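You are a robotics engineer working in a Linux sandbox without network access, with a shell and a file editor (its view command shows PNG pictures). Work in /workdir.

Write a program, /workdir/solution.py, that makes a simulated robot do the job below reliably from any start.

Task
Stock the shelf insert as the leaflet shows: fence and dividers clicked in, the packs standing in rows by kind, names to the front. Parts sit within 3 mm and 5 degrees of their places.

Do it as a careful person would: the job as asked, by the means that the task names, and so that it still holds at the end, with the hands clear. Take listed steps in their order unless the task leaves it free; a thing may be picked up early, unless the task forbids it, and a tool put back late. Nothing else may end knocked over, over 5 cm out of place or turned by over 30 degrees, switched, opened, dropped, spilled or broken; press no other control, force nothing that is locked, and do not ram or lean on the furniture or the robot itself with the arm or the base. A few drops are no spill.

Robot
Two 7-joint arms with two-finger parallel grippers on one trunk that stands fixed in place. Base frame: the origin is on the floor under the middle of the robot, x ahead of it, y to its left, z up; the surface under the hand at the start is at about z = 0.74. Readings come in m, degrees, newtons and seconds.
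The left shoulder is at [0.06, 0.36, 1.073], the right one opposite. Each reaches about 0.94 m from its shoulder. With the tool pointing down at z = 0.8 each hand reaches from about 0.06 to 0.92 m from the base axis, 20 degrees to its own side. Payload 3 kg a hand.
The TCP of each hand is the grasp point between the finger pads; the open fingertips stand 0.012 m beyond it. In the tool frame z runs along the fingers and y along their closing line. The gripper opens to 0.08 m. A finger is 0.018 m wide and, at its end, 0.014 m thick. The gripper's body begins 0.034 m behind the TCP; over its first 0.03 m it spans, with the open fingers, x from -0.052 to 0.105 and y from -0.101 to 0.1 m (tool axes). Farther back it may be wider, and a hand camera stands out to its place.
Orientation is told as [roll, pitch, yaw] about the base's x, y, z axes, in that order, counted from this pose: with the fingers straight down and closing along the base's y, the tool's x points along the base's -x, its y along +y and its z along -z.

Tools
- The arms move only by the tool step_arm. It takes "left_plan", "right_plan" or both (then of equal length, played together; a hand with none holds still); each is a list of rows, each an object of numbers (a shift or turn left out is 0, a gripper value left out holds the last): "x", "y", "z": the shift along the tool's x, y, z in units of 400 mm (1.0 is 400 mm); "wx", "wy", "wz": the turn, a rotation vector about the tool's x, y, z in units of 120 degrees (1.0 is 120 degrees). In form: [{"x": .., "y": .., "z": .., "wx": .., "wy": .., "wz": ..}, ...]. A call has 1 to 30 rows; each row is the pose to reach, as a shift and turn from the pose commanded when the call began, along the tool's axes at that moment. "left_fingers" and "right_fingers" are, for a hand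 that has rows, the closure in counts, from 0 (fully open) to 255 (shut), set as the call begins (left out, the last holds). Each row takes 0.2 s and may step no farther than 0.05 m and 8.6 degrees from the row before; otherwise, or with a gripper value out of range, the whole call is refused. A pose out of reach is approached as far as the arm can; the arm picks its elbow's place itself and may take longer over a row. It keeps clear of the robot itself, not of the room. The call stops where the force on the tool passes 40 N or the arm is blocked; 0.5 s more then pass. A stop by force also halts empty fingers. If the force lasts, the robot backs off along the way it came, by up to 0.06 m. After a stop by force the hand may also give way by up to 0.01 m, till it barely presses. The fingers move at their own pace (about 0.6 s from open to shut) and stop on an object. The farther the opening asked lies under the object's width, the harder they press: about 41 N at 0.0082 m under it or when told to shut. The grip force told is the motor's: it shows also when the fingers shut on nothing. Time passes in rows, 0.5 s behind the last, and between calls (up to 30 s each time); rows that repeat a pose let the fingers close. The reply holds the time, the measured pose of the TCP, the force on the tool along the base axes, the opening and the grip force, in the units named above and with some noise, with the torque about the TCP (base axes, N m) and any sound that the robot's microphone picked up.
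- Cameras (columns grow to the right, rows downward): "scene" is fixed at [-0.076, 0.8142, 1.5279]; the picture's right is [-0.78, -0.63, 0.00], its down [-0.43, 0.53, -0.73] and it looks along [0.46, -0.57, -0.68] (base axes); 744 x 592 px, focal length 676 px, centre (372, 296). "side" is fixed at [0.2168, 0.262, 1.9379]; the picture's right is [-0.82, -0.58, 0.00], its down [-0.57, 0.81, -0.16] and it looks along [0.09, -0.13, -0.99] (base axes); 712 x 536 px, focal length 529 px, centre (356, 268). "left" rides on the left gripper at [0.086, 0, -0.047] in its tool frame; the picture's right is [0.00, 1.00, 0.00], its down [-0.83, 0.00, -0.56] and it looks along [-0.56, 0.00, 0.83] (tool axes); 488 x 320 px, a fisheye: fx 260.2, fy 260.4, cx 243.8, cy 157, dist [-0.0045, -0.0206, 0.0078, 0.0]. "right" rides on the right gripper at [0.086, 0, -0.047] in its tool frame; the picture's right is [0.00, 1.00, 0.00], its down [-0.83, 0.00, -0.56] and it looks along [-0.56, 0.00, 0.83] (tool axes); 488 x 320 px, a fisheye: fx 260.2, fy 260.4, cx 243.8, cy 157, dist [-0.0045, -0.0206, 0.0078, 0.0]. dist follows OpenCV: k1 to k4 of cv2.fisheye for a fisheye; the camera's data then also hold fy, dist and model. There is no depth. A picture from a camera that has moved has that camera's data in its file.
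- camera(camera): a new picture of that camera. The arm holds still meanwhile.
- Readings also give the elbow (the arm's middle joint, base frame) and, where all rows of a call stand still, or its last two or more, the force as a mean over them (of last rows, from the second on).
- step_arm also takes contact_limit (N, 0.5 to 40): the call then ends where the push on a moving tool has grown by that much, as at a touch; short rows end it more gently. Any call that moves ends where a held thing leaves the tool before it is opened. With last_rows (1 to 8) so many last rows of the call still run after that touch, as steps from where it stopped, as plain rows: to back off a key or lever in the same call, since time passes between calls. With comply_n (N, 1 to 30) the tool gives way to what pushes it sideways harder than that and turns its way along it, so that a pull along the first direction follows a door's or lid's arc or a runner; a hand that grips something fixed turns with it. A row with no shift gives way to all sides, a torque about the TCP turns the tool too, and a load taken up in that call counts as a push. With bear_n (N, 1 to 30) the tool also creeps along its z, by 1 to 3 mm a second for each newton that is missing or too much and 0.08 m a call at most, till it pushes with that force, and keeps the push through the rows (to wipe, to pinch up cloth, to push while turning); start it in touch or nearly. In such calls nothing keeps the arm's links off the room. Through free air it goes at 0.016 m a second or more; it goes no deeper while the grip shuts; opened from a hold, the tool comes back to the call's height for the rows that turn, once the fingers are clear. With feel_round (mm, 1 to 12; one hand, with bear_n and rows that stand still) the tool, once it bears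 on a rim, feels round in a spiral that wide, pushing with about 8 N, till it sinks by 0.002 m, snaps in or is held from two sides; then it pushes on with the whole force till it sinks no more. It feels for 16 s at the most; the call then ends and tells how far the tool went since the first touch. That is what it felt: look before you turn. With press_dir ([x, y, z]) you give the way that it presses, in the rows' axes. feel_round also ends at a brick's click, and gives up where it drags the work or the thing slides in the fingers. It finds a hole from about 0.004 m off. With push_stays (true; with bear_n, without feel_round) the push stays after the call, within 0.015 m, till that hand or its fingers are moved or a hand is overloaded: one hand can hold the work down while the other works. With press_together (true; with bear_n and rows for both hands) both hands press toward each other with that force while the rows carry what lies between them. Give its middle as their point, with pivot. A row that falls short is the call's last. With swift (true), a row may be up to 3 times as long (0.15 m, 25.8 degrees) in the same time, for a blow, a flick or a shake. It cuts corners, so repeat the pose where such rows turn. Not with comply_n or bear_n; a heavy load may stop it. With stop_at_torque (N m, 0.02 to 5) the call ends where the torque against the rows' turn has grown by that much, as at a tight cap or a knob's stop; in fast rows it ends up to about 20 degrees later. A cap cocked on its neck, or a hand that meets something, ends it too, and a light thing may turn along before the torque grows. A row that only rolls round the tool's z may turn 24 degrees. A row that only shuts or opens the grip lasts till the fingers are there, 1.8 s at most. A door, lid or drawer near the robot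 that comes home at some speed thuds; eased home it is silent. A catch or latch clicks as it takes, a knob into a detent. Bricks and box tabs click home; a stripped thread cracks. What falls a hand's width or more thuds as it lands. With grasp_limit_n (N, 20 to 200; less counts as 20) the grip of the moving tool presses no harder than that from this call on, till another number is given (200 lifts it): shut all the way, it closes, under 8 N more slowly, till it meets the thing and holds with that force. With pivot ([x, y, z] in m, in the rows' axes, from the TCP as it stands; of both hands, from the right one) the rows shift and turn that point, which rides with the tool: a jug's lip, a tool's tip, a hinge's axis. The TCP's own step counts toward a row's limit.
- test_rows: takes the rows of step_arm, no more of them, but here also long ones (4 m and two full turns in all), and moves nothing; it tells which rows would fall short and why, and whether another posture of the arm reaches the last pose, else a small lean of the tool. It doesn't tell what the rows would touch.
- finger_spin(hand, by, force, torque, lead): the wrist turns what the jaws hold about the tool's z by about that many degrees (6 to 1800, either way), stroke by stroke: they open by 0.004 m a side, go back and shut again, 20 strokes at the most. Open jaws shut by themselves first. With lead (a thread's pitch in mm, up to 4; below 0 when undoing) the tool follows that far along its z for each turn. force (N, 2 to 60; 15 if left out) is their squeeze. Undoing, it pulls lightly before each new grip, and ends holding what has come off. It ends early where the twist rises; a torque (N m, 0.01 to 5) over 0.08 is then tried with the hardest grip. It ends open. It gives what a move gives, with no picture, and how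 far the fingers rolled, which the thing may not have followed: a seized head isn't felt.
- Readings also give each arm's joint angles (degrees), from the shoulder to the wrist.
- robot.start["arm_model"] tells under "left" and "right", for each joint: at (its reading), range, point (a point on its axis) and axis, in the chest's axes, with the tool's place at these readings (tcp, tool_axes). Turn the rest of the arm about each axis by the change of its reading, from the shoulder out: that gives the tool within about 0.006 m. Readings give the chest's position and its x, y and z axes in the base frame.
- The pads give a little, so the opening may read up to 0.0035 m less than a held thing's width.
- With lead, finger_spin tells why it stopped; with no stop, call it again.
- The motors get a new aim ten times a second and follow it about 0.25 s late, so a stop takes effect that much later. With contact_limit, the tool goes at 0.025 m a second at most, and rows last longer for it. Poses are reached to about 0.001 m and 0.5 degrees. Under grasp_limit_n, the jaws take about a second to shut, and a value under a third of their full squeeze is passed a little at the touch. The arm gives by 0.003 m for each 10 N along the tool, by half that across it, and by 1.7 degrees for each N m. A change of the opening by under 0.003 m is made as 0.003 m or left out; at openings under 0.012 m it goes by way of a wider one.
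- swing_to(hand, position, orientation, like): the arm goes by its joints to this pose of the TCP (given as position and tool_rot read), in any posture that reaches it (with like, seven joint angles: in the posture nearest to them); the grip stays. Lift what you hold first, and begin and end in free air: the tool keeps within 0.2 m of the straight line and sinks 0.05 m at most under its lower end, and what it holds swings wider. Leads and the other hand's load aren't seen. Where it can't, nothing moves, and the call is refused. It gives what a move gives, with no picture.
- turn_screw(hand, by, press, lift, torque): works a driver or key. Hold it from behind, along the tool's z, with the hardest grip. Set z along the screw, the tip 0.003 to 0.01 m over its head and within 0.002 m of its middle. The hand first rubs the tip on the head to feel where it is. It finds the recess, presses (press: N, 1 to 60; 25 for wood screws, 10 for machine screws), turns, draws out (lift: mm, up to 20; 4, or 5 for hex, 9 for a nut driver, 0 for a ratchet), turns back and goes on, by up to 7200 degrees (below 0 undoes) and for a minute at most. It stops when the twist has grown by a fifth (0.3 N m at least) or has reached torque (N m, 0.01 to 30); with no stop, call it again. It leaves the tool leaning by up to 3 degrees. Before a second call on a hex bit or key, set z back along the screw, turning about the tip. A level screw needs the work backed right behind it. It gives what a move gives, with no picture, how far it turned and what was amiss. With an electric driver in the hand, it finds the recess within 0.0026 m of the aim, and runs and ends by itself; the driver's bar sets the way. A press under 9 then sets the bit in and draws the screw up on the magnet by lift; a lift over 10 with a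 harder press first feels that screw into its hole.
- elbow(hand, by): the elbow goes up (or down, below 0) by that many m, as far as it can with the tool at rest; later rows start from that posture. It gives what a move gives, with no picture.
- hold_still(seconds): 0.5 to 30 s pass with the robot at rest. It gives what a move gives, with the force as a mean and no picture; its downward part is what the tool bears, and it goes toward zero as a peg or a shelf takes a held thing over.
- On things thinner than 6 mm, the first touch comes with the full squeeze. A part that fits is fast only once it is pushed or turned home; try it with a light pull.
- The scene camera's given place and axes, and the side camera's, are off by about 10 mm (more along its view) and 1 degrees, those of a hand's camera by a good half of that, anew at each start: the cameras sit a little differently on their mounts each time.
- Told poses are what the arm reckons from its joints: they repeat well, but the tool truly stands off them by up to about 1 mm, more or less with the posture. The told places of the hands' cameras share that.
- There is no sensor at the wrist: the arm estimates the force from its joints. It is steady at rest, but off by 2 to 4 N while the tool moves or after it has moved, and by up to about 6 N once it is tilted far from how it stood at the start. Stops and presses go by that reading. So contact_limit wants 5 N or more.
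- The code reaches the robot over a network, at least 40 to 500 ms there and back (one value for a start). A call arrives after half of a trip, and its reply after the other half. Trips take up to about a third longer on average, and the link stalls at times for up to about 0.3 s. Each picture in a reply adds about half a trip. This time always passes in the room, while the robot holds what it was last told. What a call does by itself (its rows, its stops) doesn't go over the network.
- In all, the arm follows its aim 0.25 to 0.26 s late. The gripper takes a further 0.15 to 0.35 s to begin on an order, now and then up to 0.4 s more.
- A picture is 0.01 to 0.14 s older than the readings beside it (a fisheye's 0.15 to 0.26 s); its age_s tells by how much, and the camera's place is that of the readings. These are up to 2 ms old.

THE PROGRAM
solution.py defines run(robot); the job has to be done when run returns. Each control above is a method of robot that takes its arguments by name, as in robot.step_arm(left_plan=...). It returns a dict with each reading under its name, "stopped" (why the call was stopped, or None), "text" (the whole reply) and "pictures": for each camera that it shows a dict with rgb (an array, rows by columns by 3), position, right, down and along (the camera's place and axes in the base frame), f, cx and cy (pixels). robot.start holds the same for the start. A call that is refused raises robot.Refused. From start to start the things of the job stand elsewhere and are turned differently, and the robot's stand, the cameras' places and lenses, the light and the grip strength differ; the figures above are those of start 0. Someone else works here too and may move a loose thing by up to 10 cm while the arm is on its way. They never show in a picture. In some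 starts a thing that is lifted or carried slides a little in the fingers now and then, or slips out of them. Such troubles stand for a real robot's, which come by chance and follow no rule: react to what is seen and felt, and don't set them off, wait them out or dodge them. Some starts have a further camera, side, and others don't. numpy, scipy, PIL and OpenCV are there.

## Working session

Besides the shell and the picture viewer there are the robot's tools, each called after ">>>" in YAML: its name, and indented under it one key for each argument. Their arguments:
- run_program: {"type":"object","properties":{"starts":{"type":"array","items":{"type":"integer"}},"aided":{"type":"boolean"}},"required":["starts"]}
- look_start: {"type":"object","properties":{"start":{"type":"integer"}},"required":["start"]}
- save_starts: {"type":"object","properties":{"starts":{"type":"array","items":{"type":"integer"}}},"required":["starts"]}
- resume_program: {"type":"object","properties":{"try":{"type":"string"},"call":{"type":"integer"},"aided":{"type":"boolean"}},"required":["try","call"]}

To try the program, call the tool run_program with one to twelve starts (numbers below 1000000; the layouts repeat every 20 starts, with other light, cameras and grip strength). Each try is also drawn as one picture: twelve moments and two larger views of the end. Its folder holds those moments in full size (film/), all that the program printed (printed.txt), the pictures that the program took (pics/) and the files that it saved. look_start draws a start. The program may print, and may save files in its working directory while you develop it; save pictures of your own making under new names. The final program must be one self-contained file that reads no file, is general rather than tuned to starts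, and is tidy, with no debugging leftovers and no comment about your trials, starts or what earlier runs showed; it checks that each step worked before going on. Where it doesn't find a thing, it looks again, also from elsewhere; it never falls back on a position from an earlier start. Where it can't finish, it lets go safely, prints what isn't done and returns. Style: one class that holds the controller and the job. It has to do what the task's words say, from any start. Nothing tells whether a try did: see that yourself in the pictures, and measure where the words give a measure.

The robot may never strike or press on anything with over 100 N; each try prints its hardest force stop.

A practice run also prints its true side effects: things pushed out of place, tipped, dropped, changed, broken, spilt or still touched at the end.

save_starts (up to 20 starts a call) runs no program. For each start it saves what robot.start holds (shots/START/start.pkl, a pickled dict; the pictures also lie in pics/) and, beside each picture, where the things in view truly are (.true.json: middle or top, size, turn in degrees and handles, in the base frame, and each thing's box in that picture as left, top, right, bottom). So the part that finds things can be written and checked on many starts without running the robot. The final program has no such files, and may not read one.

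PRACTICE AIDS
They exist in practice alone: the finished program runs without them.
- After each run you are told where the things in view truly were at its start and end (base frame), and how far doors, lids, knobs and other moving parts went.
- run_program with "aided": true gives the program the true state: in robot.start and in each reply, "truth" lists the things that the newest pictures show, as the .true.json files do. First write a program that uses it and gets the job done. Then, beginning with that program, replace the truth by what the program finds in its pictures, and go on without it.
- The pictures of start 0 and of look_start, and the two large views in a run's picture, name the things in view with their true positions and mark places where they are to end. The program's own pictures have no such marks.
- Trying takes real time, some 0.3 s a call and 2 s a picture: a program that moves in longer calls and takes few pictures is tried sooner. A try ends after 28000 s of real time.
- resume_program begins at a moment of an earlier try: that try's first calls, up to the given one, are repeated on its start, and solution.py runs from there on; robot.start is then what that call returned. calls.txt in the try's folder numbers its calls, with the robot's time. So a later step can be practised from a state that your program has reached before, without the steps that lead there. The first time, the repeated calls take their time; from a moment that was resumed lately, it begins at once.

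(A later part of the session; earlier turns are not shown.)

```bash
cd /workdir && cat src/c_see.py
```

```text
    @staticmethod
    def tones(logarithms):
        """Two colour ratios, which shade does not change, and the brightness."""
        return logarithms @ np.array([[1, 0, 1 / 3], [-1, -1, 1 / 3], [0, 1, 1 / 3]], np.float32)

    def develop(self, hand, picture, tool, opening):
        """Make a view of a picture: balance it by the table's colour and rate each pixel for each colour."""
        told = np.eye(4)
        told[:3] = np.transpose([picture[key] for key in ('right', 'down', 'along', 'position')])
        view = SimpleNamespace(hand=hand, told=told, lens=picture, tool=tool, fingers=self.fingers(tool, opening))
        rgb = cv2.GaussianBlur(picture['rgb'].astype(np.float32), (0, 0), 0.6)
        small = cv2.GaussianBlur(rgb, (0, 0), 0.7)[::2, ::2]
        palette = self.tones(np.log(self.palette + 6))
        if hand not in self.balance:
            warmth = np.log((small[..., 0] + 6) / (small[..., 2] + 6))
            self.balance[hand] = self.palette[0] / np.median(small[warmth > np.percentile(warmth, 75)], 0)
        for _ in range(4):
            seen = self.tones(np.log(small * self.balance[hand] + 6))
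            table = (np.abs(seen - palette[0]) < (0.08, 0.12, 0.8)).all(2)
            if table.mean() > 0.03:
                self.balance[hand] = self.palette[0] / np.median(small[table], 0)
        view.rgb, view.tones = rgb * self.balance[hand], seen
        apart = seen[:, :, None] - palette
        apart[..., 2] = np.maximum(np.abs(apart[..., 2] + 0.3) - 0.6, 0) * 0.5
        cost = (apart ** 2).sum(3) / (2 * 0.06 ** 2)
        odds = np.exp(cost.min(2, keepdims=True) - cost)
        odds /= odds.sum(2, keepdims=True)
        view.odds = cv2.GaussianBlur(odds, (0, 0), 0.7)
        view.pixels = np.indices(small.shape[:2])[::-1].reshape(2, -1).T * 2.0
        return view

    def fingers(self, tool, opening):
        return [SimpleNamespace(kind='finger', model=self.models['finger'],
                                pose=tool @ self.pose(turn=(0, 0, turn)) @ self.pose((0, opening / 2, 0)))
                for turn in (0, 180)]

    @staticmethod
    def inside(view, pixels, margin=4):
        """Which pixels lie in the picture, whose corners are dark."""
        middle = np.array(view.rgb.shape[1::-1]) / 2
        off = np.abs(pixels - middle)
        return ((off[..., 0] < middle[0] - margin) & (off[..., 1] < middle[1] - margin)
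                & (off[..., 0] + off[..., 1] < 0.92 * middle.sum() - margin))

    def explain(self, views, but=None):
        """Note for each pixel how far away the known things, but one, lie and how well they account for its colour."""
        for view in views:
            things = [thing for thing in self.things + view.fingers if thing is not but]
            eye, rays = self.camera(view)[:3, 3], self.rays(view, view.pixels)
            depth, which, _, colour = self.trace(eye, rays, things)
            odds, row = view.odds.reshape(len(rays), -1), np.arange(len(rays))
            base = np.array([thing.model.base for thing in things] + [0])[which]
            known = odds[row, colour] + FADED * odds[row, base] * (colour != base)
            spots = eye[:2] + rays[:, :2] * depth[:, None]
            beyond = (which < 0) & ((spots < self.table[0]) | (spots > self.table[1])).any(1)
            mottled = np.array([thing.kind in ('leaflet', 'finger') for thing in things] + [False])
            known[beyond | mottled[which]] = 0.7
            view.depth, view.known = depth.reshape(view.odds.shape[:2]), known.reshape(view.odds.shape[:2])

    def lookup(self, view, points):
        """For points in a camera's axes: their cells in the view's maps and whether nothing known hides them."""
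        pixels = self.project(view.lens, points)
        shown = self.inside(view, pixels)
        cells = np.int32(pixels * shown[..., None] / 2 + 0.5)
        cells = cells[..., 1], cells[..., 0]
        distance = np.sqrt(np.einsum('...i,...i', points, points))
        return cells, shown & (distance < view.depth[cells] + 0.006), distance

    def rate(self, model, poses, views, count=None):
        """For each pose of a model: how much more of the views it explains, how well its colours agree, how much shows."""
        points, normals, tints = model.points[:count], model.normals[:count], model.tints[:count]
        rarity = (np.bincount(model.tints)[tints] / len(model.tints)) ** -0.5
        gain, agreed, total = np.zeros((3, len(poses)))
        for view in views:
            local = np.float32(np.linalg.inv(self.camera(view)) @ poses)
            axes = local[:, :3, :3].transpose(0, 2, 1)
            spots = np.float32(points) @ axes + local[:, None, :3, 3]
            cells, shown, distance = self.lookup(view, spots)
            facing = np.maximum(-np.einsum('...i,...i', np.float32(normals) @ axes, spots), 0) / distance
            weight = shown * facing * rarity * (0.3 / distance) / rarity.sum()
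            odds = view.odds[(*cells, tints)] + FADED * view.odds[(*cells, model.base)] * (tints != model.base)
            gain += (weight * (odds - view.known[cells])).sum(1)
            agreed += (weight * odds).sum(1)
            total += weight.sum(1)
        return gain, agreed / (total + 1e-9), total

    def evolve(self, model, poses, views, spread, rounds=7):
        """The pose that explains the views best, bred from first guesses in steps of about the given spread."""
        for step in range(rounds + 1):
            gain = self.rate(model, poses, views, 150 + 60 * step)[0]
            lowest = (poses[:, 2, :3] @ model.corners.T).min(1) + poses[:, 2, 3]
            best = poses[np.argsort((lowest < TABLE_Z - 0.004) - gain)[:max(2, 24 >> step // 2)]]
            steps = self.random.normal(size=(240, 6)) * spread * 0.7 ** step * self.random.uniform(0.3, 1, (240, 1))
            steps[:len(best)] = 0
            moves = np.tile(np.eye(4), (240, 1, 1))
            moves[:, :3, :3], moves[:, :3, 3] = Rotation.from_rotvec(steps[:, 3:]).as_matrix(), steps[:, :3]
            poses = best[np.arange(240) % len(best)] @ moves
        return best[0]

    def match_edges(self, thing, view, reach):
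        """Look across the thing's visible edges, by up to reach pixels, for the colour steps that belong there."""
        points = self.apply(thing.pose, thing.model.edges[:, :3])
        at = self.pixels(view, points)
        run = self.pixels(view, points + thing.model.edges[:, 3:] @ thing.pose[:3, :3].T * 0.001) - at
        eye = self.camera(view)[:3, 3]
        distance = np.linalg.norm(points - eye, axis=1)
        slant = np.linalg.norm(run, axis=1) * distance / (0.001 * view.lens['f'])
        use = np.flatnonzero(self.inside(view, at, reach + 3) & (slant > 0.3))
        run = self.unit(run[use])
        across = run[:, ::-1] * (1, -1)
        scene = [other for other in self.things + view.fingers if other is not thing] + [thing]
        rays = self.rays(view, np.vstack([at[use] - 0.2 * across, at[use] + 0.2 * across]))
        depth, which, upward, colour = (part.reshape(2, -1) for part in self.trace(eye, rays, scene))
        real = ((colour[0] != colour[1]) & (colour != ANY).all(0) & (which == len(scene) - 1).any(0)
                & (np.abs(depth.min(0) - distance[use]) < 0.0025))
        use, run, across = use[real], run[real], across[real]
        if not len(use):
            return np.zeros((0, 3)), np.zeros((0, 2)), np.zeros((0, 2)), 0
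        lit = self.palette[colour[:, real]] * (0.65 + 0.35 * np.maximum(upward[:, real], 0))[..., None]
        expected = self.tones(np.log(lit[1] + 6) - np.log(lit[0] + 6)) * TONE_WEIGHTS

        offsets = np.arange(-reach - 3, reach + 3.1, 0.5)
        line = at[use, None] + across[:, None] * offsets[:, None]
        profile = np.mean([cv2.remap(view.rgb, np.float32(line + side * run[:, None]), None, cv2.INTER_CUBIC,
                                     borderMode=cv2.BORDER_REPLICATE) for side in (-0.8, 0, 0.8)], 0)
        slope = (ndimage.gaussian_filter1d(profile, 1, axis=1, order=1)
                 / (ndimage.gaussian_filter1d(profile, 6, axis=1, mode='nearest') + 8))
        slope = self.tones(slope) * TONE_WEIGHTS
        fitting = np.einsum('nsc,nc->ns', slope, self.unit(expected))
        response = fitting - 0.4 * np.sqrt(np.maximum((slope ** 2).sum(2) - fitting ** 2, 0))
        peaks = (fitting >= np.roll(fitting, 1, 1)) & (fitting > np.roll(fitting, -1, 1)) & (np.abs(offsets) <= reach)
        best = (response * peaks / (1 + (offsets / reach) ** 2)).argmax(1).clip(1, len(offsets) - 2)
        row = np.arange(len(use))
        before, top, after = (fitting[row, best + shift] for shift in (-1, 0, 1))
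        offset = offsets[best] + 0.25 * (before - after) / (before - 2 * top + after - 1e-9)
        found = peaks[row, best] & (response[row, best] > 0.01 + 0.02 * np.linalg.norm(expected, axis=1))
        return thing.model.edges[use[found], :3], (at[use] + across * offset[:, None])[found], across[found], len(use)

    @staticmethod
    def solve(misses, slack, tolerance):
        """Robust least squares: the parameters, each expected within its slack, that bring the misses to zero."""
        value = np.zeros(len(slack))
        base = misses(value)
        slopes = np.transpose([(misses(row * 1e-5) - base) / 1e-5 for row in np.eye(len(slack))]) * slack
        for width in tolerance * np.array([4, 2, 1, 1, 1, 1]):
            weighted = slopes.T / (1 + ((base + slopes @ value) / width) ** 2) / 25
            value = -np.linalg.solve(weighted @ slopes + np.eye(len(slack)), weighted @ base)
        return value * slack, base + slopes @ value

    def fit(self, thing, views, freedom, riders=()):
        """Move the thing, and any that are fixed to it, onto their edges in the views.  Gives the share that fit."""
        group = [(part, np.linalg.inv(thing.pose) @ part.pose) for part in (thing, *riders)]
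        for reach in 4, 2.5, 2:
            matches = [(view, seat, *self.match_edges(part, view, reach)) for view in views for part, seat in group]
            if sum(len(match[2]) for match in matches) < 15:
                return 0

            def misses(step):
                pose = thing.pose @ self.nudged(np.eye(4), step)
                return np.concatenate([((self.pixels(view, self.apply(pose @ seat, points)) - at) * across).sum(1)
                                       for view, seat, points, at, across, _ in matches])

            step, left = self.solve(misses, freedom * np.repeat((0.02, 0.3), 3), max(0.5, reach / 4))
            pose = thing.pose @ self.nudged(np.eye(4), step)
            for part, seat in group:
                part.pose = pose @ seat
        return (np.abs(left) < 1.5).sum() / sum(match[-1] for match in matches)

    def calibrate(self, hand, views, thing):
        """Find how a hand's camera truly sits from how it sees a thing that stands still."""
        for reach in 9, 6, 4, 3, 2, 2:
            matches = [self.match_edges(thing, view, reach) for view in views]
            mount, pose = self.mount[hand], thing.pose

            def misses(step):
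                self.mount[hand] = mount @ self.nudged(np.eye(4), step[:6])
                thing.pose = self.nudged(pose, step[6:])
                return np.concatenate([((self.pixels(view, self.apply(thing.pose, points)) - at) * across).sum(1)
                                       for view, (points, at, across, _) in zip(views, matches)])

            step, left = self.solve(misses, 0.02 * np.r_[FREE, LEVEL], max(0.5, reach / 4))
            misses(step)
        return (np.abs(left) < 1.5).sum() / (sum(match[3] for match in matches) + 1)

    def resting(self, kind):
        """The pose of a thing that stands as it should on the table's plane."""
        return self.pose((0, 0, TABLE_Z - self.models[kind].low[2]))

    def best_views(self, views, point, count):
        """The views that show the surroundings of a point largest."""
        around = point + np.array(list(product((-0.03, 0.03), (-0.03, 0.03), (0.02,))))
        sizes = []
        for view in views:
            _, shown, distance = self.lookup(view, self.apply(np.linalg.inv(self.camera(view)), around))
            sizes.append((shown / distance).sum())
        return [views[index] for index in np.argsort(sizes)[::-1][:count] if sizes[index] > 0]

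    def measure(self, thing, views, freedom, spread):
        """Bring a thing, from a guess that is off by about spread, to where the explained views show it.

        Tells whether it is really there.
        """
        thing.pose = self.evolve(thing.model, thing.pose[None], views, freedom * np.repeat(spread, 3))
        share = self.fit(thing, views, freedom)
        gain, agreement, shown = (value[0] for value in self.rate(thing.model, thing.pose[None], views))
        read, due = self.read_print(thing.model, thing.pose, views)
        thing.mark = gain * agreement
        thing.marks = round(gain / (shown + 1e-9), 2), round(agreement, 2), round(share, 2), round(shown, 2), round(read / (due + 1e-9), 2)
        return (shown > 0.03 and gain > 0.2 * shown and agreement > 0.55 and read > 0.2 * due - 1e-6
                and share > EDGE_SHARES.get(thing.kind, 0.62))

    def read_print(self, model, pose, views):
        """How much of a model's print the views show at a pose, and how much they would if it were there."""
        ink = self.tones(np.log(self.palette[model.tints] + 6)) * TONE_WEIGHTS
        inner = (np.abs(model.points) > model.high - 0.005).sum(1) == 1
        read = due = 0
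        for view in views:
            local = np.linalg.inv(self.camera(view)) @ pose
            spots = self.apply(local, model.points)
            cells, shown, distance = self.lookup(view, spots)
            facing = -((model.normals @ local[:3, :3].T) * spots).sum(1) / distance
            for normal, _, _ in FACES.values():
                on = shown & inner & (facing > 0.3) & (model.normals @ normal > 0.95)
                if on.sum() > 20:
                    pattern = ink[on] - ink[on].mean(0)
                    weight = (facing[on] * 0.3 / distance[on]).mean() / 100
                    read += weight * (pattern * view.tones[cells][on] * TONE_WEIGHTS).sum()
                    due += weight * (pattern ** 2).sum()
        return read, due

    def orient(self, thing, views, level):
        """Of the poses in which a pack has the same outline, take the one whose print suits the views best.

        Gives the margin by which it does.
        """
        if thing.kind not in LANES:
            return np.inf
        turns = ((0, 0, 0), (0, 0, 180), (180, 0, 0), (0, 180, 0))[:2 if level else 4]
        poses = [thing.pose @ self.pose(turn=turn) for turn in turns]
        marks = [np.dot(self.read_print(thing.model, pose, views), (1, -0.35)) for pose in poses]
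        thing.pose = poses[np.argmax(marks)]
        thing.flip = np.ptp(np.sort(marks)[-2:])
        return np.ptp(np.sort(marks)[-2:])

    def guesses(self, kind, views, level):
        """Rough poses for a thing of a kind where the views show its colour unexplained, the likeliest first."""
        model, rest, freedom = self.models[kind], self.resting(kind), LEVEL if level else FREE
        heights = [rest[2, 3]] if level else TABLE_Z + np.arange(0.01, 0.14, 0.014)
        grid = np.stack(np.meshgrid(*(np.arange(*ends, 0.01) for ends in self.table.T), heights, indexing='ij'), -1)
        width = np.sqrt(np.prod((model.high - model.low)[:2]))
        untried, known = np.ones(grid.shape[:3]), None
        while True:
            if known != len(self.things):
                known = len(self.things)
                self.explain(views)
                votes, count = np.zeros((2, *untried.shape))
                for view in views:
                    cells, shown, _ = self.lookup(view, self.apply(np.linalg.inv(self.camera(view)), grid))
                    votes += shown * cv2.blur(np.maximum(view.odds[..., model.base] - view.known, 0), (3, 3))[cells]
                    count += shown
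                evidence = ndimage.gaussian_filter(votes / (count + 1), (width * 30, width * 30, 0.7))
            cell = np.unravel_index((evidence * untried).argmax(), untried.shape)
            if evidence[cell] * untried[cell] < 0.04:
                return
            untried[np.linalg.norm(grid - grid[cell], axis=-1) < 0.7 * width] = 0
            near = self.best_views(views, grid[cell], 6)
            poses = np.tile(rest, (1000 if level else 4000, 1, 1))
            turns = Rotation.from_euler('z', self.random.uniform(0, 360, (len(poses), 1)), degrees=True)
            if not level:
                sides = Rotation.create_group('O')[self.random.integers(24, size=len(poses))]
                leans = self.random.normal(size=(len(poses), 3)) * self.random.choice((0, 0.4), (len(poses), 1))
                turns = turns * Rotation.from_rotvec(leans) * sides
            poses[:, :3, :3] = turns.as_matrix() @ rest[:3, :3]
            spread = model.radius / 6
            poses[:, :3, 3] = grid[cell] + self.random.normal(size=(len(poses), 3)) * spread * (1, 1, not level)
            pose = self.evolve(model, poses, near, freedom * np.repeat((spread, 0.15), 3), 4)
            thing = SimpleNamespace(kind=kind, model=model, pose=pose, tries=0, clicked=False)
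            self.orient(thing, views, level)
            thing.real = self.measure(thing, near, freedom, (spread / 2, 0.06))
            self.orient(thing, views, level)
            self.log2(kind, level, thing.real, thing.pose[:3, 3].round(3), thing.marks, evidence[cell].round(2))
            yield thing

    def missing(self, kind):
        return COUNTS[kind] - sum(thing.kind == kind for thing in self.things)

    def search(self, views):
        """Look in the views for the things whose places are not known: first standing, then lying anyhow."""
        for level, kind in product((True, False), COUNTS):
            if self.missing(kind):
                for thing in islice(self.guesses(kind, views, level), self.missing(kind) + 3):
                    if thing.real:
                        self.things.append(thing)
                    if not self.missing(kind):
                        break

    def find_table(self, views):
        """The rectangle that the table's top covers."""
        spots = []
        for view in views:
            eye, rays = self.camera(view)[:3, 3], self.rays(view, view.pixels[view.odds[..., 0].ravel() > 0.9])
            rays = rays[rays[:, 2] < -0.5]
            spots.append(eye[:2] + rays[:, :2] * (TABLE_Z - eye[2]) / rays[:, 2:])
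        self.table = np.percentile(np.vstack(spots), (0.1, 99.9), axis=0)
```

```bash
cd /workdir && cat src/d_arm.py src/e_plan.py
```

```text
    # ------------------------------------------------------------------ arms

    def tool(self, hand):
        return self.pose(self.reading[hand + '_position'], self.reading[hand + '_tool_rot']) @ DOWN

    def opening(self, hand):
        return self.reading[hand + '_width']

    @staticmethod
    def shoulder(hand):
        return SHOULDER * (1, SIDES[hand], 1)

    def bearings(self, hand, poses, roll=0):
        """For tool poses: the bearing from the shoulder, the yaw, and the wrist's roll from the middle of its range.

        Of the rolls that come to the same, it is the one nearest to the given roll.
        """
        offset = poses[..., :2, 3] - self.shoulder(hand)[:2]
        bearing = np.arctan2(offset[..., 1], offset[..., 0])
        yaw = np.arctan2(-poses[..., 1, 0] - poses[..., 0, 1], poses[..., 1, 1] - poses[..., 0, 0])
        return bearing, yaw, roll + (SIDES[hand] * (yaw - bearing) + np.pi / 4 - roll + np.pi) % (2 * np.pi) - np.pi

    def station(self, hand, pose, roll=0):
        """A tool pose as radius and bearing from the shoulder, height, lean about x and y, and the wrist's roll."""
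        bearing, yaw, roll = self.bearings(hand, pose, roll)
        lean = self.between(self.pose(turn=(0, 0, np.degrees(yaw))) @ DOWN, pose)[3:5]
        return np.array((np.linalg.norm((pose[:3, 3] - self.shoulder(hand))[:2]), bearing, pose[2, 3], *lean, roll))

    def here(self, hand):
        return self.station(hand, self.tool(hand), np.radians(self.reading[hand + '_joint angles'][6] + 45))

    def route(self, hand, stations, step, turn):
        """Tool poses through the stations, at most step m and turn degrees apart, with a rest at each."""
        poses = []
        for start, end in zip(stations, stations[1:]):
            radius, bearing, height, lean_x, lean_y, roll = end - start
            length = np.linalg.norm((radius, bearing * max(start[0], end[0]), height))
            angle = np.degrees(abs(bearing + SIDES[hand] * roll) + np.hypot(lean_x, lean_y))
            for radius, bearing, height, lean_x, lean_y, roll in np.linspace(
                    start, end, int(max(length / step, angle / turn)) + 2)[1:]:
                at = (*self.shoulder(hand)[:2] + radius * np.array((np.cos(bearing), np.sin(bearing))), height)
                upright = self.pose(at, (0, 0, np.degrees(bearing + SIDES[hand] * (roll - np.pi / 4)))) @ DOWN
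                poses.append(self.nudged(upright, (0, 0, 0, lean_x, lean_y, 0)))
            poses.append(poses[-1])
        return poses

    def rows(self, hand, poses):
        back = np.linalg.inv(self.tool(hand))
        steps = [self.between(np.eye(4), back @ pose) / np.repeat((0.4, np.radians(120)), 3) for pose in poses]
        return {hand + '_plan': [dict(zip(('x', 'y', 'z', 'wx', 'wy', 'wz'), step.tolist())) for step in steps]}

    def strain(self, hand, poses):
        """A quick guess at how awkward tool poses are for an arm: above 1, they are hardly in reach."""
        stretch = np.linalg.norm(poses[..., :3, 3] - 0.21 * poses[..., :3, 2] - self.shoulder(hand), axis=-1)
        return np.maximum(np.abs(stretch - 0.545) / 0.255, np.abs(self.bearings(hand, poses)[2]) / np.pi)

    def reaches(self, hand, stations):
        """Whether the arm can follow the way through the stations from where it is."""
        poses = self.route(hand, [self.here(hand), *stations], 0.3, 70)
        poses = [pose for pose, following in zip(poses, poses[1:] + [None]) if pose is not following]
        try:
            return 'every row is in reach' in self.robot.test_rows(**self.rows(hand, poses))['text']
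        except self.robot.Refused:
            return False

    def note(self, reply):
        self.reading = reply
        if self.held:
            self.held.pose = self.tool(self.held.hand) @ np.linalg.inv(self.held.grip)

    def drive(self, hand, stations, step=0.04, **options):
        """Go through the stations.  Tells whether the way was gone to its end; with a contact_limit it may end early."""
        poses = self.route(hand, [self.here(hand), *stations], step, 6 if self.held else 8)
        for first in range(0, len(poses), 30):
            self.note(self.robot.step_arm(**self.rows(hand, poses[first:first + 30]), **options))
            self.heard += self.reading['text']
            if self.held and self.opening(self.held.hand) < 0.4 * self.held.width:
                raise RuntimeError(f'the {self.held.kind} slipped out of the fingers')
            if self.reading['stopped'] and 'contact_limit' not in options:
                raise RuntimeError(f'the {hand} arm was stopped: {self.reading["stopped"]}')
            if self.reading['stopped']:
                return False
        return True

    def move(self, hand, pose, step=0.02, **options):
        """Go straight to a pose nearby."""
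        return self.drive(hand, [self.station(hand, pose, self.here(hand)[5])], step, **options)

    @staticmethod
    def jaws(hand, opening):
        return {hand + '_fingers': int(round(255 * (1 - min(opening / 0.08, 1))))}

    def set_jaws(self, hand, opening, **options):
        """Open or shut the fingers, and wait until they stand still."""
        for _ in range(6):
            before = self.opening(hand)
            self.note(self.robot.step_arm(**{hand + '_plan': [{}] * 2}, **self.jaws(hand, opening), **options))
            now = self.opening(hand)
            if abs(now - opening) < 0.001 or abs(now - before) < 0.0005 and self.reading[hand + '_gripper_force'] > 15:
                break

    @staticmethod
    def skin(box, spacing):
        """Points all over the surface of a box, given in mm."""
        ends = np.reshape(box, (3, 2))
        points = np.array(list(product(*(np.linspace(*pair, int(np.ptp(pair) / spacing) + 2) for pair in ends))))
        return points[(points[..., None] == ends).any((1, 2))] / 1000

    def hand_points(self, opening):
        """Points on the two fingers, and on the rest of the hand, in the tool's axes."""
        finger = self.finger_skin + (0, opening / 2, 0)
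        return np.vstack((finger, finger * (1, -1, 1))), self.body_skin

    def room(self, poses, points, things):
        """How far points that ride on the tool stay from everything at these poses."""
        return self.clearance(np.vstack([self.apply(pose, points) for pose in poses]), things).min()

    def way(self, hand, start, pose, load=None, grip=None):
        """Stations from a station to a pose: up as far as needed to pass over everything, across and down."""
        end = self.station(hand, pose)
        points = np.vstack(self.hand_points(0.08))[::3]
        if load:
            points = np.vstack((points, self.apply(np.linalg.inv(grip), np.vstack((load.model.corners, load.model.points[:200])))))
        things = [thing for thing in self.things if thing is not load]
        for height in np.arange(SAFE_Z, 1.25, 0.012):
            ends = [np.r_[station[:2], max(station[2], height), station[3:]] for station in (start, end)]
            poses = self.route(hand, [ends[0], *ends], 0.025, 10)
            lowest = min((points @ pose[2, :3]).min() + pose[2, 3] for pose in poses)
            if lowest > SAFE_Z and self.room(poses, points, things) > 0.011:
                break
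        return [ends[0]] * int(ends[0][2] > start[2]) + [ends[1]] + [end] * int(ends[1][2] > end[2])

    def travel(self, hand, pose, **options):
        self.drive(hand, self.way(hand, self.here(hand), pose), **options)

    def park(self, hand):
        """Take an arm out of the way, into its usual posture."""
        if hand not in self.parked:
            pose = self.pose((0.38, 0.5 * SIDES[hand], 1.2)) @ DOWN
            self.travel(hand, pose, **self.jaws(hand, 0.08))
            if np.abs(np.subtract(self.reading[hand + '_joint angles'], PARKED_JOINTS)).max() > 25:
                try:
                    self.note(self.robot.swing_to(hand=hand, position=pose[:3, 3].tolist(), orientation=[0, 0, 0],
                                                  like=list(PARKED_JOINTS)))
                except self.robot.Refused:
                    print(f'The {hand} arm keeps its posture.')
            self.parked.add(hand)

    def use(self, hand):
        """Give one arm the room over the table."""
        self.park(self.other(hand))
        self.parked.discard(hand)

    @staticmethod
    def other(hand):
        return 'left' if hand == 'right' else 'right'

    def nearer(self, point):
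        return min(SIDES, key=lambda hand: np.linalg.norm(point - self.shoulder(hand)))

    # ------------------------------------------------------------------ looking

    def look(self, hand):
        picture = self.robot.camera(camera=hand)['pictures'][hand]
        return self.develop(hand, picture, self.tool(hand), self.opening(hand))

    def facing(self, point, distance, tilt, yaw):
        """The tool pose whose camera looks at a point, tilted from straight down toward the direction yaw."""
        pose = self.pose(point, (0, CAMERA_TILT - tilt, yaw)) @ DOWN
        along = np.array((-np.sin(np.radians(CAMERA_TILT)), 0, np.cos(np.radians(CAMERA_TILT))))
        return pose @ self.pose(-distance * along - CAMERA_AT)

    def look_from(self, hand, poses):
        """Take a picture from the first of the poses that is clear and in reach."""
        self.use(hand)
        points = np.vstack(self.hand_points(0.08))
        fit = (pose for pose in poses if self.strain(hand, pose) < 1 and self.room([pose], points, self.things) > 0.02)
        for pose in islice(fit, 6):
            stations = self.way(hand, self.here(hand), pose)
            if self.reaches(hand, stations):
                self.drive(hand, stations, **self.jaws(hand, 0.08))
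                return [self.look(hand)]
        return []

    def look_around(self, hand, point, distance):
        """Take pictures of a point from several sides."""
        views, bearing = [], np.degrees(self.bearings(hand, self.pose(point))[0])
        for yaw in bearing + SIDES[hand] * np.array((60, -45, -150)):
            views += self.look_from(hand, [self.facing(point, distance + more, tilt, yaw + off) for more, off, tilt
                                           in product((0, 0.08), (0, -25, 25), (32, 45, 15))])
        return views

    def survey(self, hand):
        """Take pictures of a hand's half of the table."""
        self.use(hand)
        views, side = [], SIDES[hand]
        for (x, y), distance, tilt, yaw in SURVEY:
            self.travel(hand, self.facing((x, y * side, TABLE_Z), distance, tilt, yaw * side), **self.jaws(hand, 0.08))
            views.append(self.look(hand))
        return views

    # ------------------------------------------------------------------ the map of things

    @property
    def insert(self):
        return next(thing for thing in self.things if thing.kind == 'insert')

    def but(self, thing):
        return [other for other in self.things if other is not thing]

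    def forget(self, thing):
        self.things, self.last_seen = self.but(thing), thing.pose[:3, 3]

    def in_insert(self, pose):
        return (np.abs((np.linalg.inv(self.insert.pose) @ pose)[:2, 3]) < self.insert.model.high[:2]).all()

    def settle(self, thing):
        """If a thing rests flat on the table or on the insert's floor, make its pose say exactly that.

        Gives the freedoms that are left to it.
        """
        up = thing.pose[2, :3].round()
        if up @ thing.pose[2, :3] > 0.998 and up @ up == 1:
            pose = self.nudged(thing.pose, (0, 0, 0, *np.cross(thing.pose[:3, :3] @ up, (0, 0, 1))))
            floor = TABLE_Z + self.in_insert(pose) * (FLOOR if thing.kind in LANES else GROOVE)
            gap = self.apply(pose, thing.model.corners)[:, 2].min() - floor
            if abs(gap) < 0.004:
                thing.pose = self.nudged(pose, (0, 0, -gap, 0, 0, 0))
                return np.r_[1 - np.abs(up), np.abs(up)]
        return FREE

    def remeasure(self, thing, views):
        """Measure a known thing anew, or forget it if it is not there any more.  Tells which."""
        self.explain(views, thing)
        for freedom in self.settle(thing), FREE:
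            pose = thing.pose
            if self.measure(thing, views, freedom, (thing.model.radius / 16, 0.04)):
                self.settle(thing)
                return True
            thing.pose = pose
        self.log('GONE', thing.kind, thing.pose[:3, 3].round(3), thing.marks)
        self.forget(thing)
        return False

    def recheck(self, views):
        """Forget the things that the views should show and do not."""
        self.explain(views)
        for thing in self.but(self.held):
            _, agreement, shown = self.rate(thing.model, thing.pose[None], views)
            if shown[0] > 0.1 and agreement[0] < 0.35:
                self.log('UNSEEN', thing.kind, thing.pose[:3, 3].round(3), agreement, shown)
                self.forget(thing)

    def anchor(self, views):
        """Measure the insert anew, and let what is in it follow."""
        insert = self.insert
        contents = [(thing, np.linalg.inv(insert.pose) @ thing.pose) for thing in self.but(insert)
                    if thing is not self.held and self.in_insert(thing.pose)]
        before = insert.pose
        share = self.fit(insert, views, STEADY, [thing for thing, _ in contents if thing.clicked])
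        self.log('anchor', round(share, 2), (self.between(before, insert.pose)[[0, 1, 5]] * (1000, 1000, 57.3)).round(2), self.truth_error(insert))
        if share < 0.4:
            self.explain(views, insert)
            if not self.measure(insert, views, LEVEL, (0.04, 0.1)):
                insert.pose = before
        for thing, seat in contents:
            thing.pose = insert.pose @ seat

    def find_all(self):
        """Look for the things whose places are not known: near where one was last seen, then everywhere."""
        point, views = np.r_[self.last_seen[:2], TABLE_Z + 0.03], []
        hand = self.nearer(point)
        for source in (lambda: self.look_around(hand, point, 0.3), lambda: self.survey(hand),
                       lambda: self.survey(self.other(hand))):
            if not any(map(self.missing, COUNTS)):
                return
            views += source()
            self.recheck(views)
            for thing in self.things:
                if thing.kind in STEPS and np.linalg.norm(thing.pose[:3, 3] - point) < 0.16:
                    self.remeasure(thing, self.best_views(views, thing.pose[:3, 3], 4))
            self.search(views)

    # ------------------------------------------------------------------ planning

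    def places(self, kind):
        """Where the things of a kind belong, in the insert's axes, from the front to the back."""
        height = self.models[kind].high[2]
        if kind == 'fence':
            return [self.pose((0, -0.0915, GROOVE + height))]
        if kind == 'divider':
            return [self.pose((x, 0.019, GROOVE + height), (0, 0, 90)) for x in (-0.057, 0.057)]
        x, pitch = LANES[kind]
        return [self.pose((x, 0.0153 + (row - (COUNTS[kind] - 1) / 2) * pitch, FLOOR + height))
                for row in range(COUNTS[kind])]

    def likenesses(self, kind, place):
        """The poses in which a thing fills a place: fence and dividers fit either way round."""
        return [place @ self.pose(turn=(0, 0, turn)) for turn in ((0,) if kind in LANES else (0, 180))]

    def miss(self, thing, place):
        """By how many m and degrees a thing misses a place."""
        steps = [self.between(thing.pose, self.insert.pose @ pose) for pose in self.likenesses(thing.kind, place)]
        return np.linalg.norm(steps[0][:3]), np.degrees(min(np.linalg.norm(step[3:]) for step in steps))

    def fills(self, thing, place, tolerance=(0.01, 10)):
        return (np.less(self.miss(thing, place), tolerance).all() and thing is not self.held
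                and (thing.kind in LANES or thing.clicked))

    def grips(self, kind, final):
        """Ways to hold a thing, as tool poses in its axes.  It may be taken askew, as the fingers set it straight.

        For the final move it is held from above, and a pack by its very top, as the packs end close together.
        """
        half, pack = self.models[kind].high, kind in LANES
        shifts = (0, 0.012, -0.012) if pack else (0, 0.03, -0.03, 0.06, -0.06)
        if not final:
            shifts = (0, half[0] - 0.022, 0.022 - half[0])
        for axis in (1,) if final else (1, 2):
            depths = ((0.01,) if final else (0.026, 0.018)) if pack else ((0.016, 0.011) if axis == 1 else (0.009,))
            angles = (0, 12, -12) if final else range(0, 360, 15)
            width = 2 * half[axis] if pack or axis == 2 else BLADE
            for angle, sense, shift, depth in product(angles, (1, -1), shifts, depths):
                closing, aim = np.eye(3)[axis] * sense, np.array((shift, 0, 0))
                along = np.eye(3)[0] * np.sin(np.radians(angle)) - np.eye(3)[3 - axis] * np.cos(np.radians(angle))
                entry = ((half + np.sign(along) * aim) / (np.abs(along) + 1e-9)).min()
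                pose = np.eye(4)
                pose[:3] = np.transpose((np.cross(closing, along), closing, along, aim - along * (entry - depth + TIP)))
                for skew in (0,) if pack and final or axis == 2 else (0, 9, -9, 18, -18):
                    yield SimpleNamespace(pose=pose, taken=pose @ self.pose(turn=(skew, 0, 0)), axis=axis, width=width,
                                          cost=abs(shift) * 8 - depth * 30 + abs(skew) / 15)

    def spare_places(self, thing, hand):
        """Poses, in the insert's axes, in which to set a thing down on the table: upright, or else on an end."""
        taken = np.vstack([self.apply(other.pose, other.model.points[:200])[:, :2] for other in self.but(thing)])
        spots = np.array(list(product(*(np.arange(low + 0.08, high - 0.08, 0.02) for low, high in self.table.T))))
        free = cKDTree(taken).query(spots)[0]
        away = {side: np.linalg.norm(spots - self.shoulder(side)[:2], axis=1) for side in SIDES}
        worth = np.minimum(free, 0.13) * 4 - np.abs(away[hand] - 0.52) - 0.5 * away[self.other(hand)]
        worth[(free < 0.07) | (away[hand] > 0.76)] = -np.inf
        turns = [(0, 0)] + [(90, 1), (-90, 1)] * int(abs(thing.pose[2, 0]) < 0.9)
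        goals = []
        for _ in range(4):
            spot = spots[worth.argmax()]
            for (pitch, cost), yaw in product(turns, range(0, 360, 30)):
                height = thing.model.high[0 if pitch else 2]
                pose = self.pose((*spot, TABLE_Z + height), (0, pitch, yaw))
                goals.append((np.linalg.inv(self.insert.pose) @ pose, 3 * cost - 2 * worth.max()))
            worth[np.linalg.norm(spots - spot, axis=1) < 0.08] = -np.inf
        return [(pose, cost) for pose, cost in goals if np.isfinite(cost)]

    def hand_fits(self, pose, opening, things):
        """Whether the hand can come to a pose along its fingers without touching anything."""
        fingers, body = self.hand_points(opening)
        poses = [pose @ self.pose((0, 0, -back)) for back in (0, 0.025, 0.05)]
        return self.room(poses, fingers, things) > 0.0005 and self.room(poses, body, things) > 0.004

    def release_pose(self, thing, grip, goal):
        """The tool pose at which to let go: that for the goal, raised until the fingers clear the neighbours."""
        others, goal = self.but(thing), self.insert.pose @ goal
        if self.clearance(self.apply(goal, thing.model.points[:300]), [o for o in others if o is not self.insert]).min() < -0.001:
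            return None
        fingers = self.hand_points(grip.width + RELEASE)[0]
        for lift in np.arange(0, 0.0151, 0.0005) if self.in_insert(goal) else (0,):
            pose = self.nudged(goal @ grip.pose, (0, 0, lift, 0, 0, 0))
            if self.room([pose], fingers, others) > 0.0018:
                return pose if self.hand_fits(pose, grip.width + RELEASE, others) else None
        return None

    def effort(self, hand, poses):
        """What it costs to bring the tool to poses; leaning it to point back at the shoulder costs most."""
        lean, strain = np.degrees(np.arccos(np.clip(-poses[..., 2, 2], -1, 1))), self.strain(hand, poses)
        outward = (self.unit(poses[..., :2, 3] - self.shoulder(hand)[:2]) * poses[..., :2, 2]).sum(-1)
        return np.where((lean < 76) & (strain < 1.05), strain ** 4 + lean / 25 + (lean / 45) ** 2 * (1 - outward), np.inf)

    def pick_opening(self, thing, grip):
        """How far to open the fingers to come around a thing, or None if the hand has no room for this grip."""
        pose = thing.pose @ grip.pose
        if (self.room([thing.pose @ grip.taken], self.body_skin, [thing]) > 0.003
                and self.room([pose], self.hand_points(grip.width + 0.002)[0], [thing]) > 0):
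            for opening in np.minimum(grip.width + np.array((0.018, 0.009)), 0.08):
                if self.hand_fits(thing.pose @ grip.taken, opening, self.but(thing)):
                    return opening
        return None

    def plan(self, thing, goals, final):
        """The easiest way to take a thing to one of the goals, which are given for each hand with their costs."""
        grips, options = list(self.grips(thing.kind, final)), []
        for hand, choices in goals.items():
            poses, costs = (np.array(column) for column in zip(*choices))
            for grip in grips:
                cost = grip.cost + self.effort(hand, thing.pose @ grip.taken)
                if cost < np.inf:
                    totals = cost + costs + self.effort(hand, self.insert.pose @ poses @ grip.pose)
                    options += [(totals[index], hand, grip, poses[index]) for index in np.argsort(totals)[:12]
                                if totals[index] < np.inf]
        tests = 0
        for cost, hand, grip, goal in sorted(options, key=lambda option: option[0]):
            if not hasattr(grip, 'opening'):
                grip.opening = self.pick_opening(thing, grip)
            if grip.opening is None or (place := self.release_pose(thing, grip, goal)) is None:
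                continue
            self.use(hand)
            pick = thing.pose @ grip.taken
            stations = self.way(hand, self.here(hand), pick @ self.pose((0, 0, -HOVER)))
            stations.append(self.station(hand, pick, stations[-1][5]))
            if self.reaches(hand, stations + self.way(hand, stations[-1], place, thing, grip.pose)):
                self.log('plan', hand, round(cost, 2), tests, grip.axis, grip.pose[:3, 3].round(3), pick[:3, 2].round(2), place[:3, 3].round(3), place[:3, 2].round(2))
                return SimpleNamespace(hand=hand, grip=grip, goal=goal, final=final)
            tests += 1
            if tests > (12 if final else 60):
                break
        self.log('no plan', final, len(options), tests)
        return None
```

```bash
cd /workdir && cat src/f_job.py dbg.py xa.py mk.sh
```

```text
    # ------------------------------------------------------------------ handling

    def examine(self, thing):
        """Look closely at a thing: where it is and, for a pack, which way it faces.  Gives the views."""
        hand, point = self.nearer(thing.pose[:3, 3]), thing.pose[:3, 3]
        across = np.degrees(np.arctan2(thing.pose[1, 1], thing.pose[0, 1]))
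        distance, views = 0.15 + 1.1 * thing.model.radius, []
        for turns, tilts in ((0, 180), (42, 30)), ((35, -35, 145, -145), (42, 30)), ((0, 180, 90, -90), (55, 15)):
            poses = [self.facing(point, distance + more, tilt, across + turn)
                     for more, tilt, turn in product((0, 0.06), tilts, turns)]
            new = self.look_from(hand, sorted(poses, key=lambda pose: self.strain(hand, pose) > 0.8))
            if not new:
                continue
            views += new
            self.recheck(new)
            if not any(other is thing for other in self.things) or not self.remeasure(thing, views):
                raise RuntimeError(f'the {thing.kind} is not where it was')
            upright = thing.pose[2, 2] > 0.99
            margin = self.orient(thing, views, upright)
            self.log('examine', thing.kind, thing.marks, margin, self.truth_error(thing))
            if margin > 0.025 and (upright and thing.kind in LANES or len(views) > 1):
                break
        return views

    def pick(self, thing, plan, views):
        """Take a thing as planned, after a last look at it from just above."""
        hand, grip, planned = plan.hand, plan.grip, thing.pose
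        self.travel(hand, thing.pose @ grip.taken @ self.pose((0, 0, -HOVER)), **self.jaws(hand, grip.opening))
        view = self.look(hand)
        self.recheck([view])
        if (not any(other is thing for other in self.things) or not self.remeasure(thing, [view] + views)
                or np.linalg.norm(self.between(planned, thing.pose)[:3]) > 0.006):
            raise RuntimeError(f'the {thing.kind} has moved')
        self.log('hover', thing.marks, self.truth_error(thing))
        pose = thing.pose @ grip.taken
        self.move(hand, pose @ self.pose((0, 0, -0.03)))
        self.move(hand, pose, contact_limit=8)
        if np.linalg.norm(self.between(self.tool(hand), pose)[:3]) > 0.003:
            self.log('short', self.between(self.tool(hand), pose).round(4), self.reading['stopped'])
            self.move(hand, pose @ self.pose((0, 0, -HOVER)))
            self.forget(thing)
            raise RuntimeError(f'the fingers did not get around the {thing.kind}')
        self.set_jaws(hand, 0, grasp_limit_n=30 if thing.kind in LANES else 200)
        if not -0.005 < self.opening(hand) - grip.width < 0.004 or self.opening(hand) < 0.001:
            self.log('width', self.opening(hand))
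            self.set_jaws(hand, grip.opening)
            self.move(hand, pose @ self.pose((0, 0, -HOVER)))
            self.forget(thing)
            raise RuntimeError(f'the fingers did not take the {thing.kind}')
        thing.hand, thing.width, thing.grip = hand, self.opening(hand), grip.pose.copy()
        self.held = thing
        self.look(hand)

    def measure_held(self, view, grip):
        """See how the held thing sits in the fingers."""
        thing = self.held
        self.explain([view], thing)
        for spread in (0.002, 0.03), (0.008, 0.2):
            thing.pose = view.tool @ np.linalg.inv(thing.grip)
            if self.measure(thing, [view], HELD[grip.axis], spread):
                thing.grip = np.linalg.inv(thing.pose) @ view.tool
                return True
        thing.pose = view.tool @ np.linalg.inv(thing.grip)
        return False

    def aim(self, plan):
        """Look at the held thing and at the insert.  Gives the tool pose at which to let go."""
        thing, view = self.held, self.look(plan.hand)
        if plan.final:
            self.anchor([view])
        self.log('held', self.truth_error(thing, True))
        pose = self.release_pose(thing, SimpleNamespace(pose=thing.grip, width=plan.grip.width), plan.goal)
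        if pose is None:
            raise RuntimeError(f'there is no room to set the {thing.kind} down')
        return pose

    def click_in(self, plan, seat):
        """Lower the held fence or divider into its groove and press it home."""
        hand = plan.hand
        for along, across in SEARCH:
            pose = self.nudged(seat, (*(self.insert.pose @ plan.goal)[:3, :2] @ (along, across), 0, 0, 0))
            self.move(hand, self.nudged(pose, (0, 0, 0.028, 0, 0, 0)))
            self.heard = ''
            self.move(hand, pose, 0.003, contact_limit=7)
            height = self.tool(hand)[2, 3] - seat[2, 3]
            self.log('touch', along, across, round(height, 4), self.reading[hand + '_force'], self.truth_error(self.held, True))
            if height < 0.003:
                self.move(hand, self.nudged(pose, (0, 0, -0.012, 0, 0, 0)), 0.002, contact_limit=28)
                self.log('press', self.reading[hand + '_force'], 'snap' in self.heard, round(self.tool(hand)[2, 3] - seat[2, 3], 4))
                if 'snap' in self.heard:
                    self.move(hand, self.nudged(self.tool(hand), (0, 0, seat[2, 3] - self.tool(hand)[2, 3], 0, 0, 0)))
                    self.held.clicked = True
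                    return
        raise RuntimeError(f'the {self.held.kind} does not click in')

    def put(self, plan):
        """Carry the held thing to its goal, set it down there and check how it stands."""
        thing, hand = self.held, plan.hand
        pose = self.release_pose(thing, plan.grip, plan.goal)
        stations = self.way(hand, self.here(hand), pose, thing, thing.grip)
        self.drive(hand, stations[:-1] or stations, 0.03)
        pose = self.aim(plan)
        self.move(hand, self.nudged(pose, (0, 0, self.tool(hand)[2, 3] - pose[2, 3], 0, 0, 0)))
        if plan.final and thing.kind not in LANES:
            self.move(hand, self.nudged(pose, (0, 0, 0.045, 0, 0, 0)))
            self.click_in(plan, self.aim(plan))
        else:
            self.move(hand, self.nudged(pose, (0, 0, 0.003, 0, 0, 0)), contact_limit=8)
            if self.tool(hand)[2, 3] > pose[2, 3] + 0.007:
                raise RuntimeError(f'something is in the way of the {thing.kind}')
            self.move(hand, pose, 0.002, contact_limit=8)
            self.look(hand)
        self.held, thing.pose = None, self.insert.pose @ plan.goal
        self.set_jaws(hand, plan.grip.width + RELEASE)
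        self.move(hand, self.tool(hand) @ self.pose((0, 0, -HOVER)))
        view = self.look(hand)
        if plan.final:
            self.anchor([view])
        if thing.kind in LANES or not plan.final:
            self.remeasure(thing, [view])
        self.log('PUT', thing.kind, thing.marks, np.round(self.miss(thing, plan.goal), 4), self.truth_error(thing, True), self.truth_miss(thing, plan.goal))

    def recover(self):
        """After a trouble: let go of what is held at a safe place, and get the hands clear."""
        thing = self.held
        if thing and self.opening(thing.hand) < 0.4 * thing.width:
            self.held = None
            self.forget(thing)
        elif thing:
            self.log('STILL HELD')
            raise SystemExit

    # ------------------------------------------------------------------ the job

    def get_bearings(self):
        """Survey the table, calibrate both cameras on the insert and find everything else."""
        views = self.survey('left')
        self.find_table(views)
        insert = max(islice(self.guesses('insert', views, True), 3), key=lambda guess: guess.mark)
        self.things, orbits = [insert], {}
        for hand, side in SIDES.items():
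            orbits[hand] = self.survey(hand) if hand == 'right' else views
            views = views + orbits[hand] if hand == 'right' else list(views)
            for distance, tilt, yaw in ORBIT:
                orbits[hand] += self.look_from(hand, [self.facing(insert.pose[:3, 3] + (-0.02, 0, 0.01), distance, tilt, yaw * side)])
        rough = insert.pose
        for turn in sorted((0, 180), key=lambda turn: -(rough @ self.pose(turn=(0, 0, turn)))[0, 1]):
            insert.pose, self.mount = rough @ self.pose(turn=(0, 0, turn)), {hand: np.eye(4) for hand in SIDES}
            shares = [self.calibrate(hand, orbits[hand], insert) for hand in SIDES]
            self.log('calibrated', shares, self.truth_error(insert))
            if min(shares) > 0.65:
                break
        else:
            self.things = []
            raise RuntimeError('the insert was not found')
        self.find_table(views)
        self.search(views)

    def open_places(self, kind):
        return [place for place in self.places(kind)
                if not any(thing.kind == kind and self.fills(thing, place) for thing in self.things)]

    def stock(self, kind):
        """Bring one thing of a kind to its place, or, failing that, to where it is easier to take."""
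        loose = [thing for thing in self.things
                 if thing.kind == kind and not any(self.fills(thing, place) for place in self.places(kind))]
        free = self.open_places(kind)
        first = (self.insert.pose @ free[0])[:3, 3]
        thing = min(loose, key=lambda thing: (thing.tries, self.nearer(thing.pose[:3, 3]) == self.nearer(first),
                                              np.linalg.norm(thing.pose[:3, 3] - first)))
        thing.tries += 1
        if thing.tries > 4:
            raise SystemExit
        self.log('==', kind, thing.pose[:3, 3].round(3), self.reading['time'])
        views = self.examine(thing)
        if kind not in LANES:
            free.sort(key=lambda place: self.miss(thing, place)[0])
        goals = [(pose, 0) for pose in self.likenesses(kind, free[0])]
        plan = (self.plan(thing, {hand: goals for hand in SIDES}, True)
                or self.plan(thing, {hand: self.spare_places(thing, hand) for hand in SIDES}, False))
        if not plan:
            raise RuntimeError(f'there is no way to take the {kind}')
        self.pick(thing, plan, [view for view in views if view.hand == plan.hand or kind not in LANES])
        self.put(plan)

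    def run(self):
        for _ in range(24):
            try:
                if not self.things:
                    self.get_bearings()
                self.find_all()
                kind = next((kind for kind in STEPS if self.open_places(kind)), None)
                if kind is None:
                    break
                self.stock(kind)
            except RuntimeError as trouble:
                print(f'Trouble: {trouble}.')
                self.recover()
        for hand in SIDES:
            self.park(hand)


def run(robot):
    Stocker(robot).run()


# ======== development additions
import pickle, traceback, time as _time
KIND={'small day pack':'day','small night pack':'night','slim liner carton':'liner','front fence':'fence','lane divider':'divider','shelf insert':'insert'}
def _fmt(x):
    if isinstance(x,np.ndarray): return '['+' '.join(_fmt(v) for v in x.tolist())+']'
    if isinstance(x,(tuple,list)): return '('+' '.join(_fmt(v) for v in x)+')'
    if isinstance(x,(float,np.floating)): return '%.4g'%x
    return str(x)
class Spy:
    def __init__(s,r,o): s.r=r; s.o=o; s.start=r.start; s.Refused=r.Refused
    def __getattr__(s,n):
        f=getattr(s.r,n)
        def g(**k):
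            rep=f(**k)
            if 'truth' in rep: s.o.see_truth(rep['truth'])
            if 'thud' in rep.get('text',''): s.o.log('THUD',rep.get('time'))
            return rep
        return g
class Dev(Stocker):
    def __init__(s,robot):
        s.T=[]; s.fresh=[]; s.lines=open('log.txt','w'); s.shots=[]; s.n=0
        super().__init__(Spy(robot,s)); s.see_truth(robot.start.get('truth',[]))
    def see_truth(s,tr):
        s.fresh=[t for t in tr if t['name'] in KIND]
        for t in s.fresh:
            if t['name']=='shelf insert': s.TI=t
    def note(s,rep):
        super().note(rep); t=s.held and s.tr(s.held)
        if not t: s.rel=None; return
        T=s.tool(s.held.hand); rel=np.r_[T[:3,:3].T@(t['centre']-T[:3,3])*1000]
        if np.linalg.norm(t['centre']-s.held.pose[:3,3])>.05: return
        if getattr(s,'rel',None) is None: s.rel=rel
        if np.abs(rel-s.rel).max()>2.2: s.log('SLIDE',s.held.kind,(rel-s.rel).round(1),t['tilt'],rep['time'],'z',round(T[2,3],3),'w',s.opening(s.held.hand),'pic',s.n); s.rel=rel
    def log(s,*a): print(*map(_fmt,a),file=s.lines,flush=True)
    def log2(s,*a):
        if not a[2] and a[4][2]>.25 or s.reading['time']>200: s.log(' guess',*a)
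    def look(s,hand):
        v=super().look(hand); s.n+=1
        s.shots.append(dict(hand=hand,pic=v.lens,tool=v.tool,width=s.opening(hand),truth=s.fresh,time=s.reading['time'],things=[(t.kind,t.pose.copy(),t is s.held) for t in s.things],mount=s.mount[hand].copy()))
        return v
    def tr(s,thing):
        c=[t for t in s.fresh if KIND[t['name']]==thing.kind]
        return min(c,key=lambda t:np.linalg.norm(t['centre']-thing.pose[:3,3])) if c else None
    def truth_error(s,thing,rel=False):
        t=s.tr(thing)
        if t is None: return ''
        d=thing.pose[:3,3]-t['centre']
        if rel: d[:2]-=s.insert.pose[:2,3]-s.TI['centre'][:2]
        if thing.kind=='insert': d[2]=0
        y=np.degrees(np.arctan2(thing.pose[1,0],thing.pose[0,0]))-t['yaw']-90*(thing.kind=='divider'); m=360 if thing.kind in LANES else 180
        return 'err'+_fmt(np.r_[d*1000,(y+m/2)%m-m/2].round(1))+('tilt%s'%t['tilt'] if t['tilt'] else '')
    def truth_miss(s,thing,goal):
        t=s.tr(thing)
        if t is None: return ''
        g=(s.pose((*s.TI['centre'][:2],.74),(0,0,s.TI['yaw']))@goal)[:3,3]
        return 'TRUE'+_fmt(np.r_[(t['centre']-g)*1000,t['yaw'],t['tilt']].round(1))
    def recover(s):
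        s.log('TROUBLE',traceback.format_exc().strip().split('\n')[-1],s.reading['time'],'pic',s.n); super().recover()
def run(robot):
    s=Dev(robot); import os; s.log(os.getcwd()); t0=_time.process_time()
    try: (experiment(s) if 'experiment' in globals() else s.run())
    except BaseException: s.log(traceback.format_exc()); print(traceback.format_exc()[-600:])
    s.log('end',s.reading['time'],s.n,_time.process_time()-t0); pickle.dump(s.shots,open('shots.pkl','wb'))
def goals_for(s,t,turns):
    out={}
    for h in SIDES:
        spots=np.unique(np.round([(s.insert.pose@p)[:2,3] for p,c in s.spare_places(t,h)],4),axis=0); out[h]=[]
        for spot,turn,yaw in product(spots,turns,range(0,360,30)):
            P=s.pose((*spot,0),(*turn,yaw)); P[2,3]=TABLE_Z-s.apply(P,t.model.corners)[:,2].min(); out[h].append((np.linalg.inv(s.insert.pose)@P,0))
    return out
def exp_drag(s):
    for kind in LANES:
        s.stock(kind); t=[t for t in s.things if t.kind==kind and s.in_insert(t.pose)][0]; h=s.nearer(t.pose[:3,3]); s.use(h)
        for f,(dx,dy,dw) in product((5,9),((.006,0,0),(-.006,0,0),(0,.005,0),(0,-.005,0),(0,0,6),(0,0,-6))):
            a=s.tr(t) ; 
            if a is None: s.look(h); a=s.tr(t)
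            t.pose=s.pose((*a['centre'][:2],t.pose[2,3]),(0,0,a['yaw']))
            yaw=0 if h=='left' else 180
            top=t.pose@s.pose((0,0,t.model.high[2]+TIP),(0,0,yaw+90))@DOWN
            if abs(s.tool(h)[2,3]-top[2,3])>.03 or np.linalg.norm(s.tool(h)[:2,3]-top[:2,3])>.03: s.travel(h,top@s.pose((0,0,-.02)),**s.jaws(h,.03))
            s.move(h,top@s.pose((0,0,-.004))); s.move(h,top@s.pose((0,0,.008)),.002,contact_limit=f)
            z=s.tool(h)[2,3]-top[2,3]; F=s.reading[h+'_force']
            s.move(h,s.nudged(s.tool(h),(*t.pose[:3,:2]@(dx,dy),0,0,np.radians(dw))),.002); F2=s.reading[h+'_force']; m=s.tr(t)
            s.move(h,s.nudged(s.tool(h),(0,0,.015,0,0,0))); s.look(h); b=s.tr(t)
            s.log('DRAG',kind,f,(dx,dy,dw),'z',round(z*1000,1),F,F2,'midtilt',m and m['tilt'],'moved',(t.pose[:3,:3].T@np.subtract(b['centre'],a['centre'])*1000).round(1),b['yaw']-a['yaw'],b['tilt'],s.TI['centre'])
def exp_turn(s,kinds):
    for kind in kinds:
        t=min([t for t in s.things if t.kind==kind],key=lambda t:abs(np.linalg.norm((t.pose[:3,3]-s.shoulder(s.nearer(t.pose[:3,3])))[:2])-.52))
        for turns in([(0,90),(0,-90)],[(90,0),(-90,0)],[(0,90),(0,-90)],[(0,0)]):
            s.log('=====',kind,turns[0],s.reading['time'],'pic',s.n)
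            try:
                views=s.examine(t); plan=s.plan(t,goals_for(s,t,turns),False)
                if not plan: break
                s.pick(t,plan,[v for v in views if v.hand==plan.hand]); s.log('w',t.width); s.put(plan)
                if not any(t is o for o in s.things): raise RuntimeError('lost')
            except RuntimeError:
                s.recover(); s.find_all(); break
def experiment(s):
    s.get_bearings(); y=s.insert.pose[1,3]; x=s.insert.pose[0,3]
    if abs(y)<.02 and x>.52: exp_drag(s)
    elif y<-.02: exp_turn(s,('day','liner'))
    else: exp_turn(s,('night','divider'))
#!/bin/bash
cd /workdir; cat src/*.py dbg.py $1 > solution.py; python -c "import solution"
```

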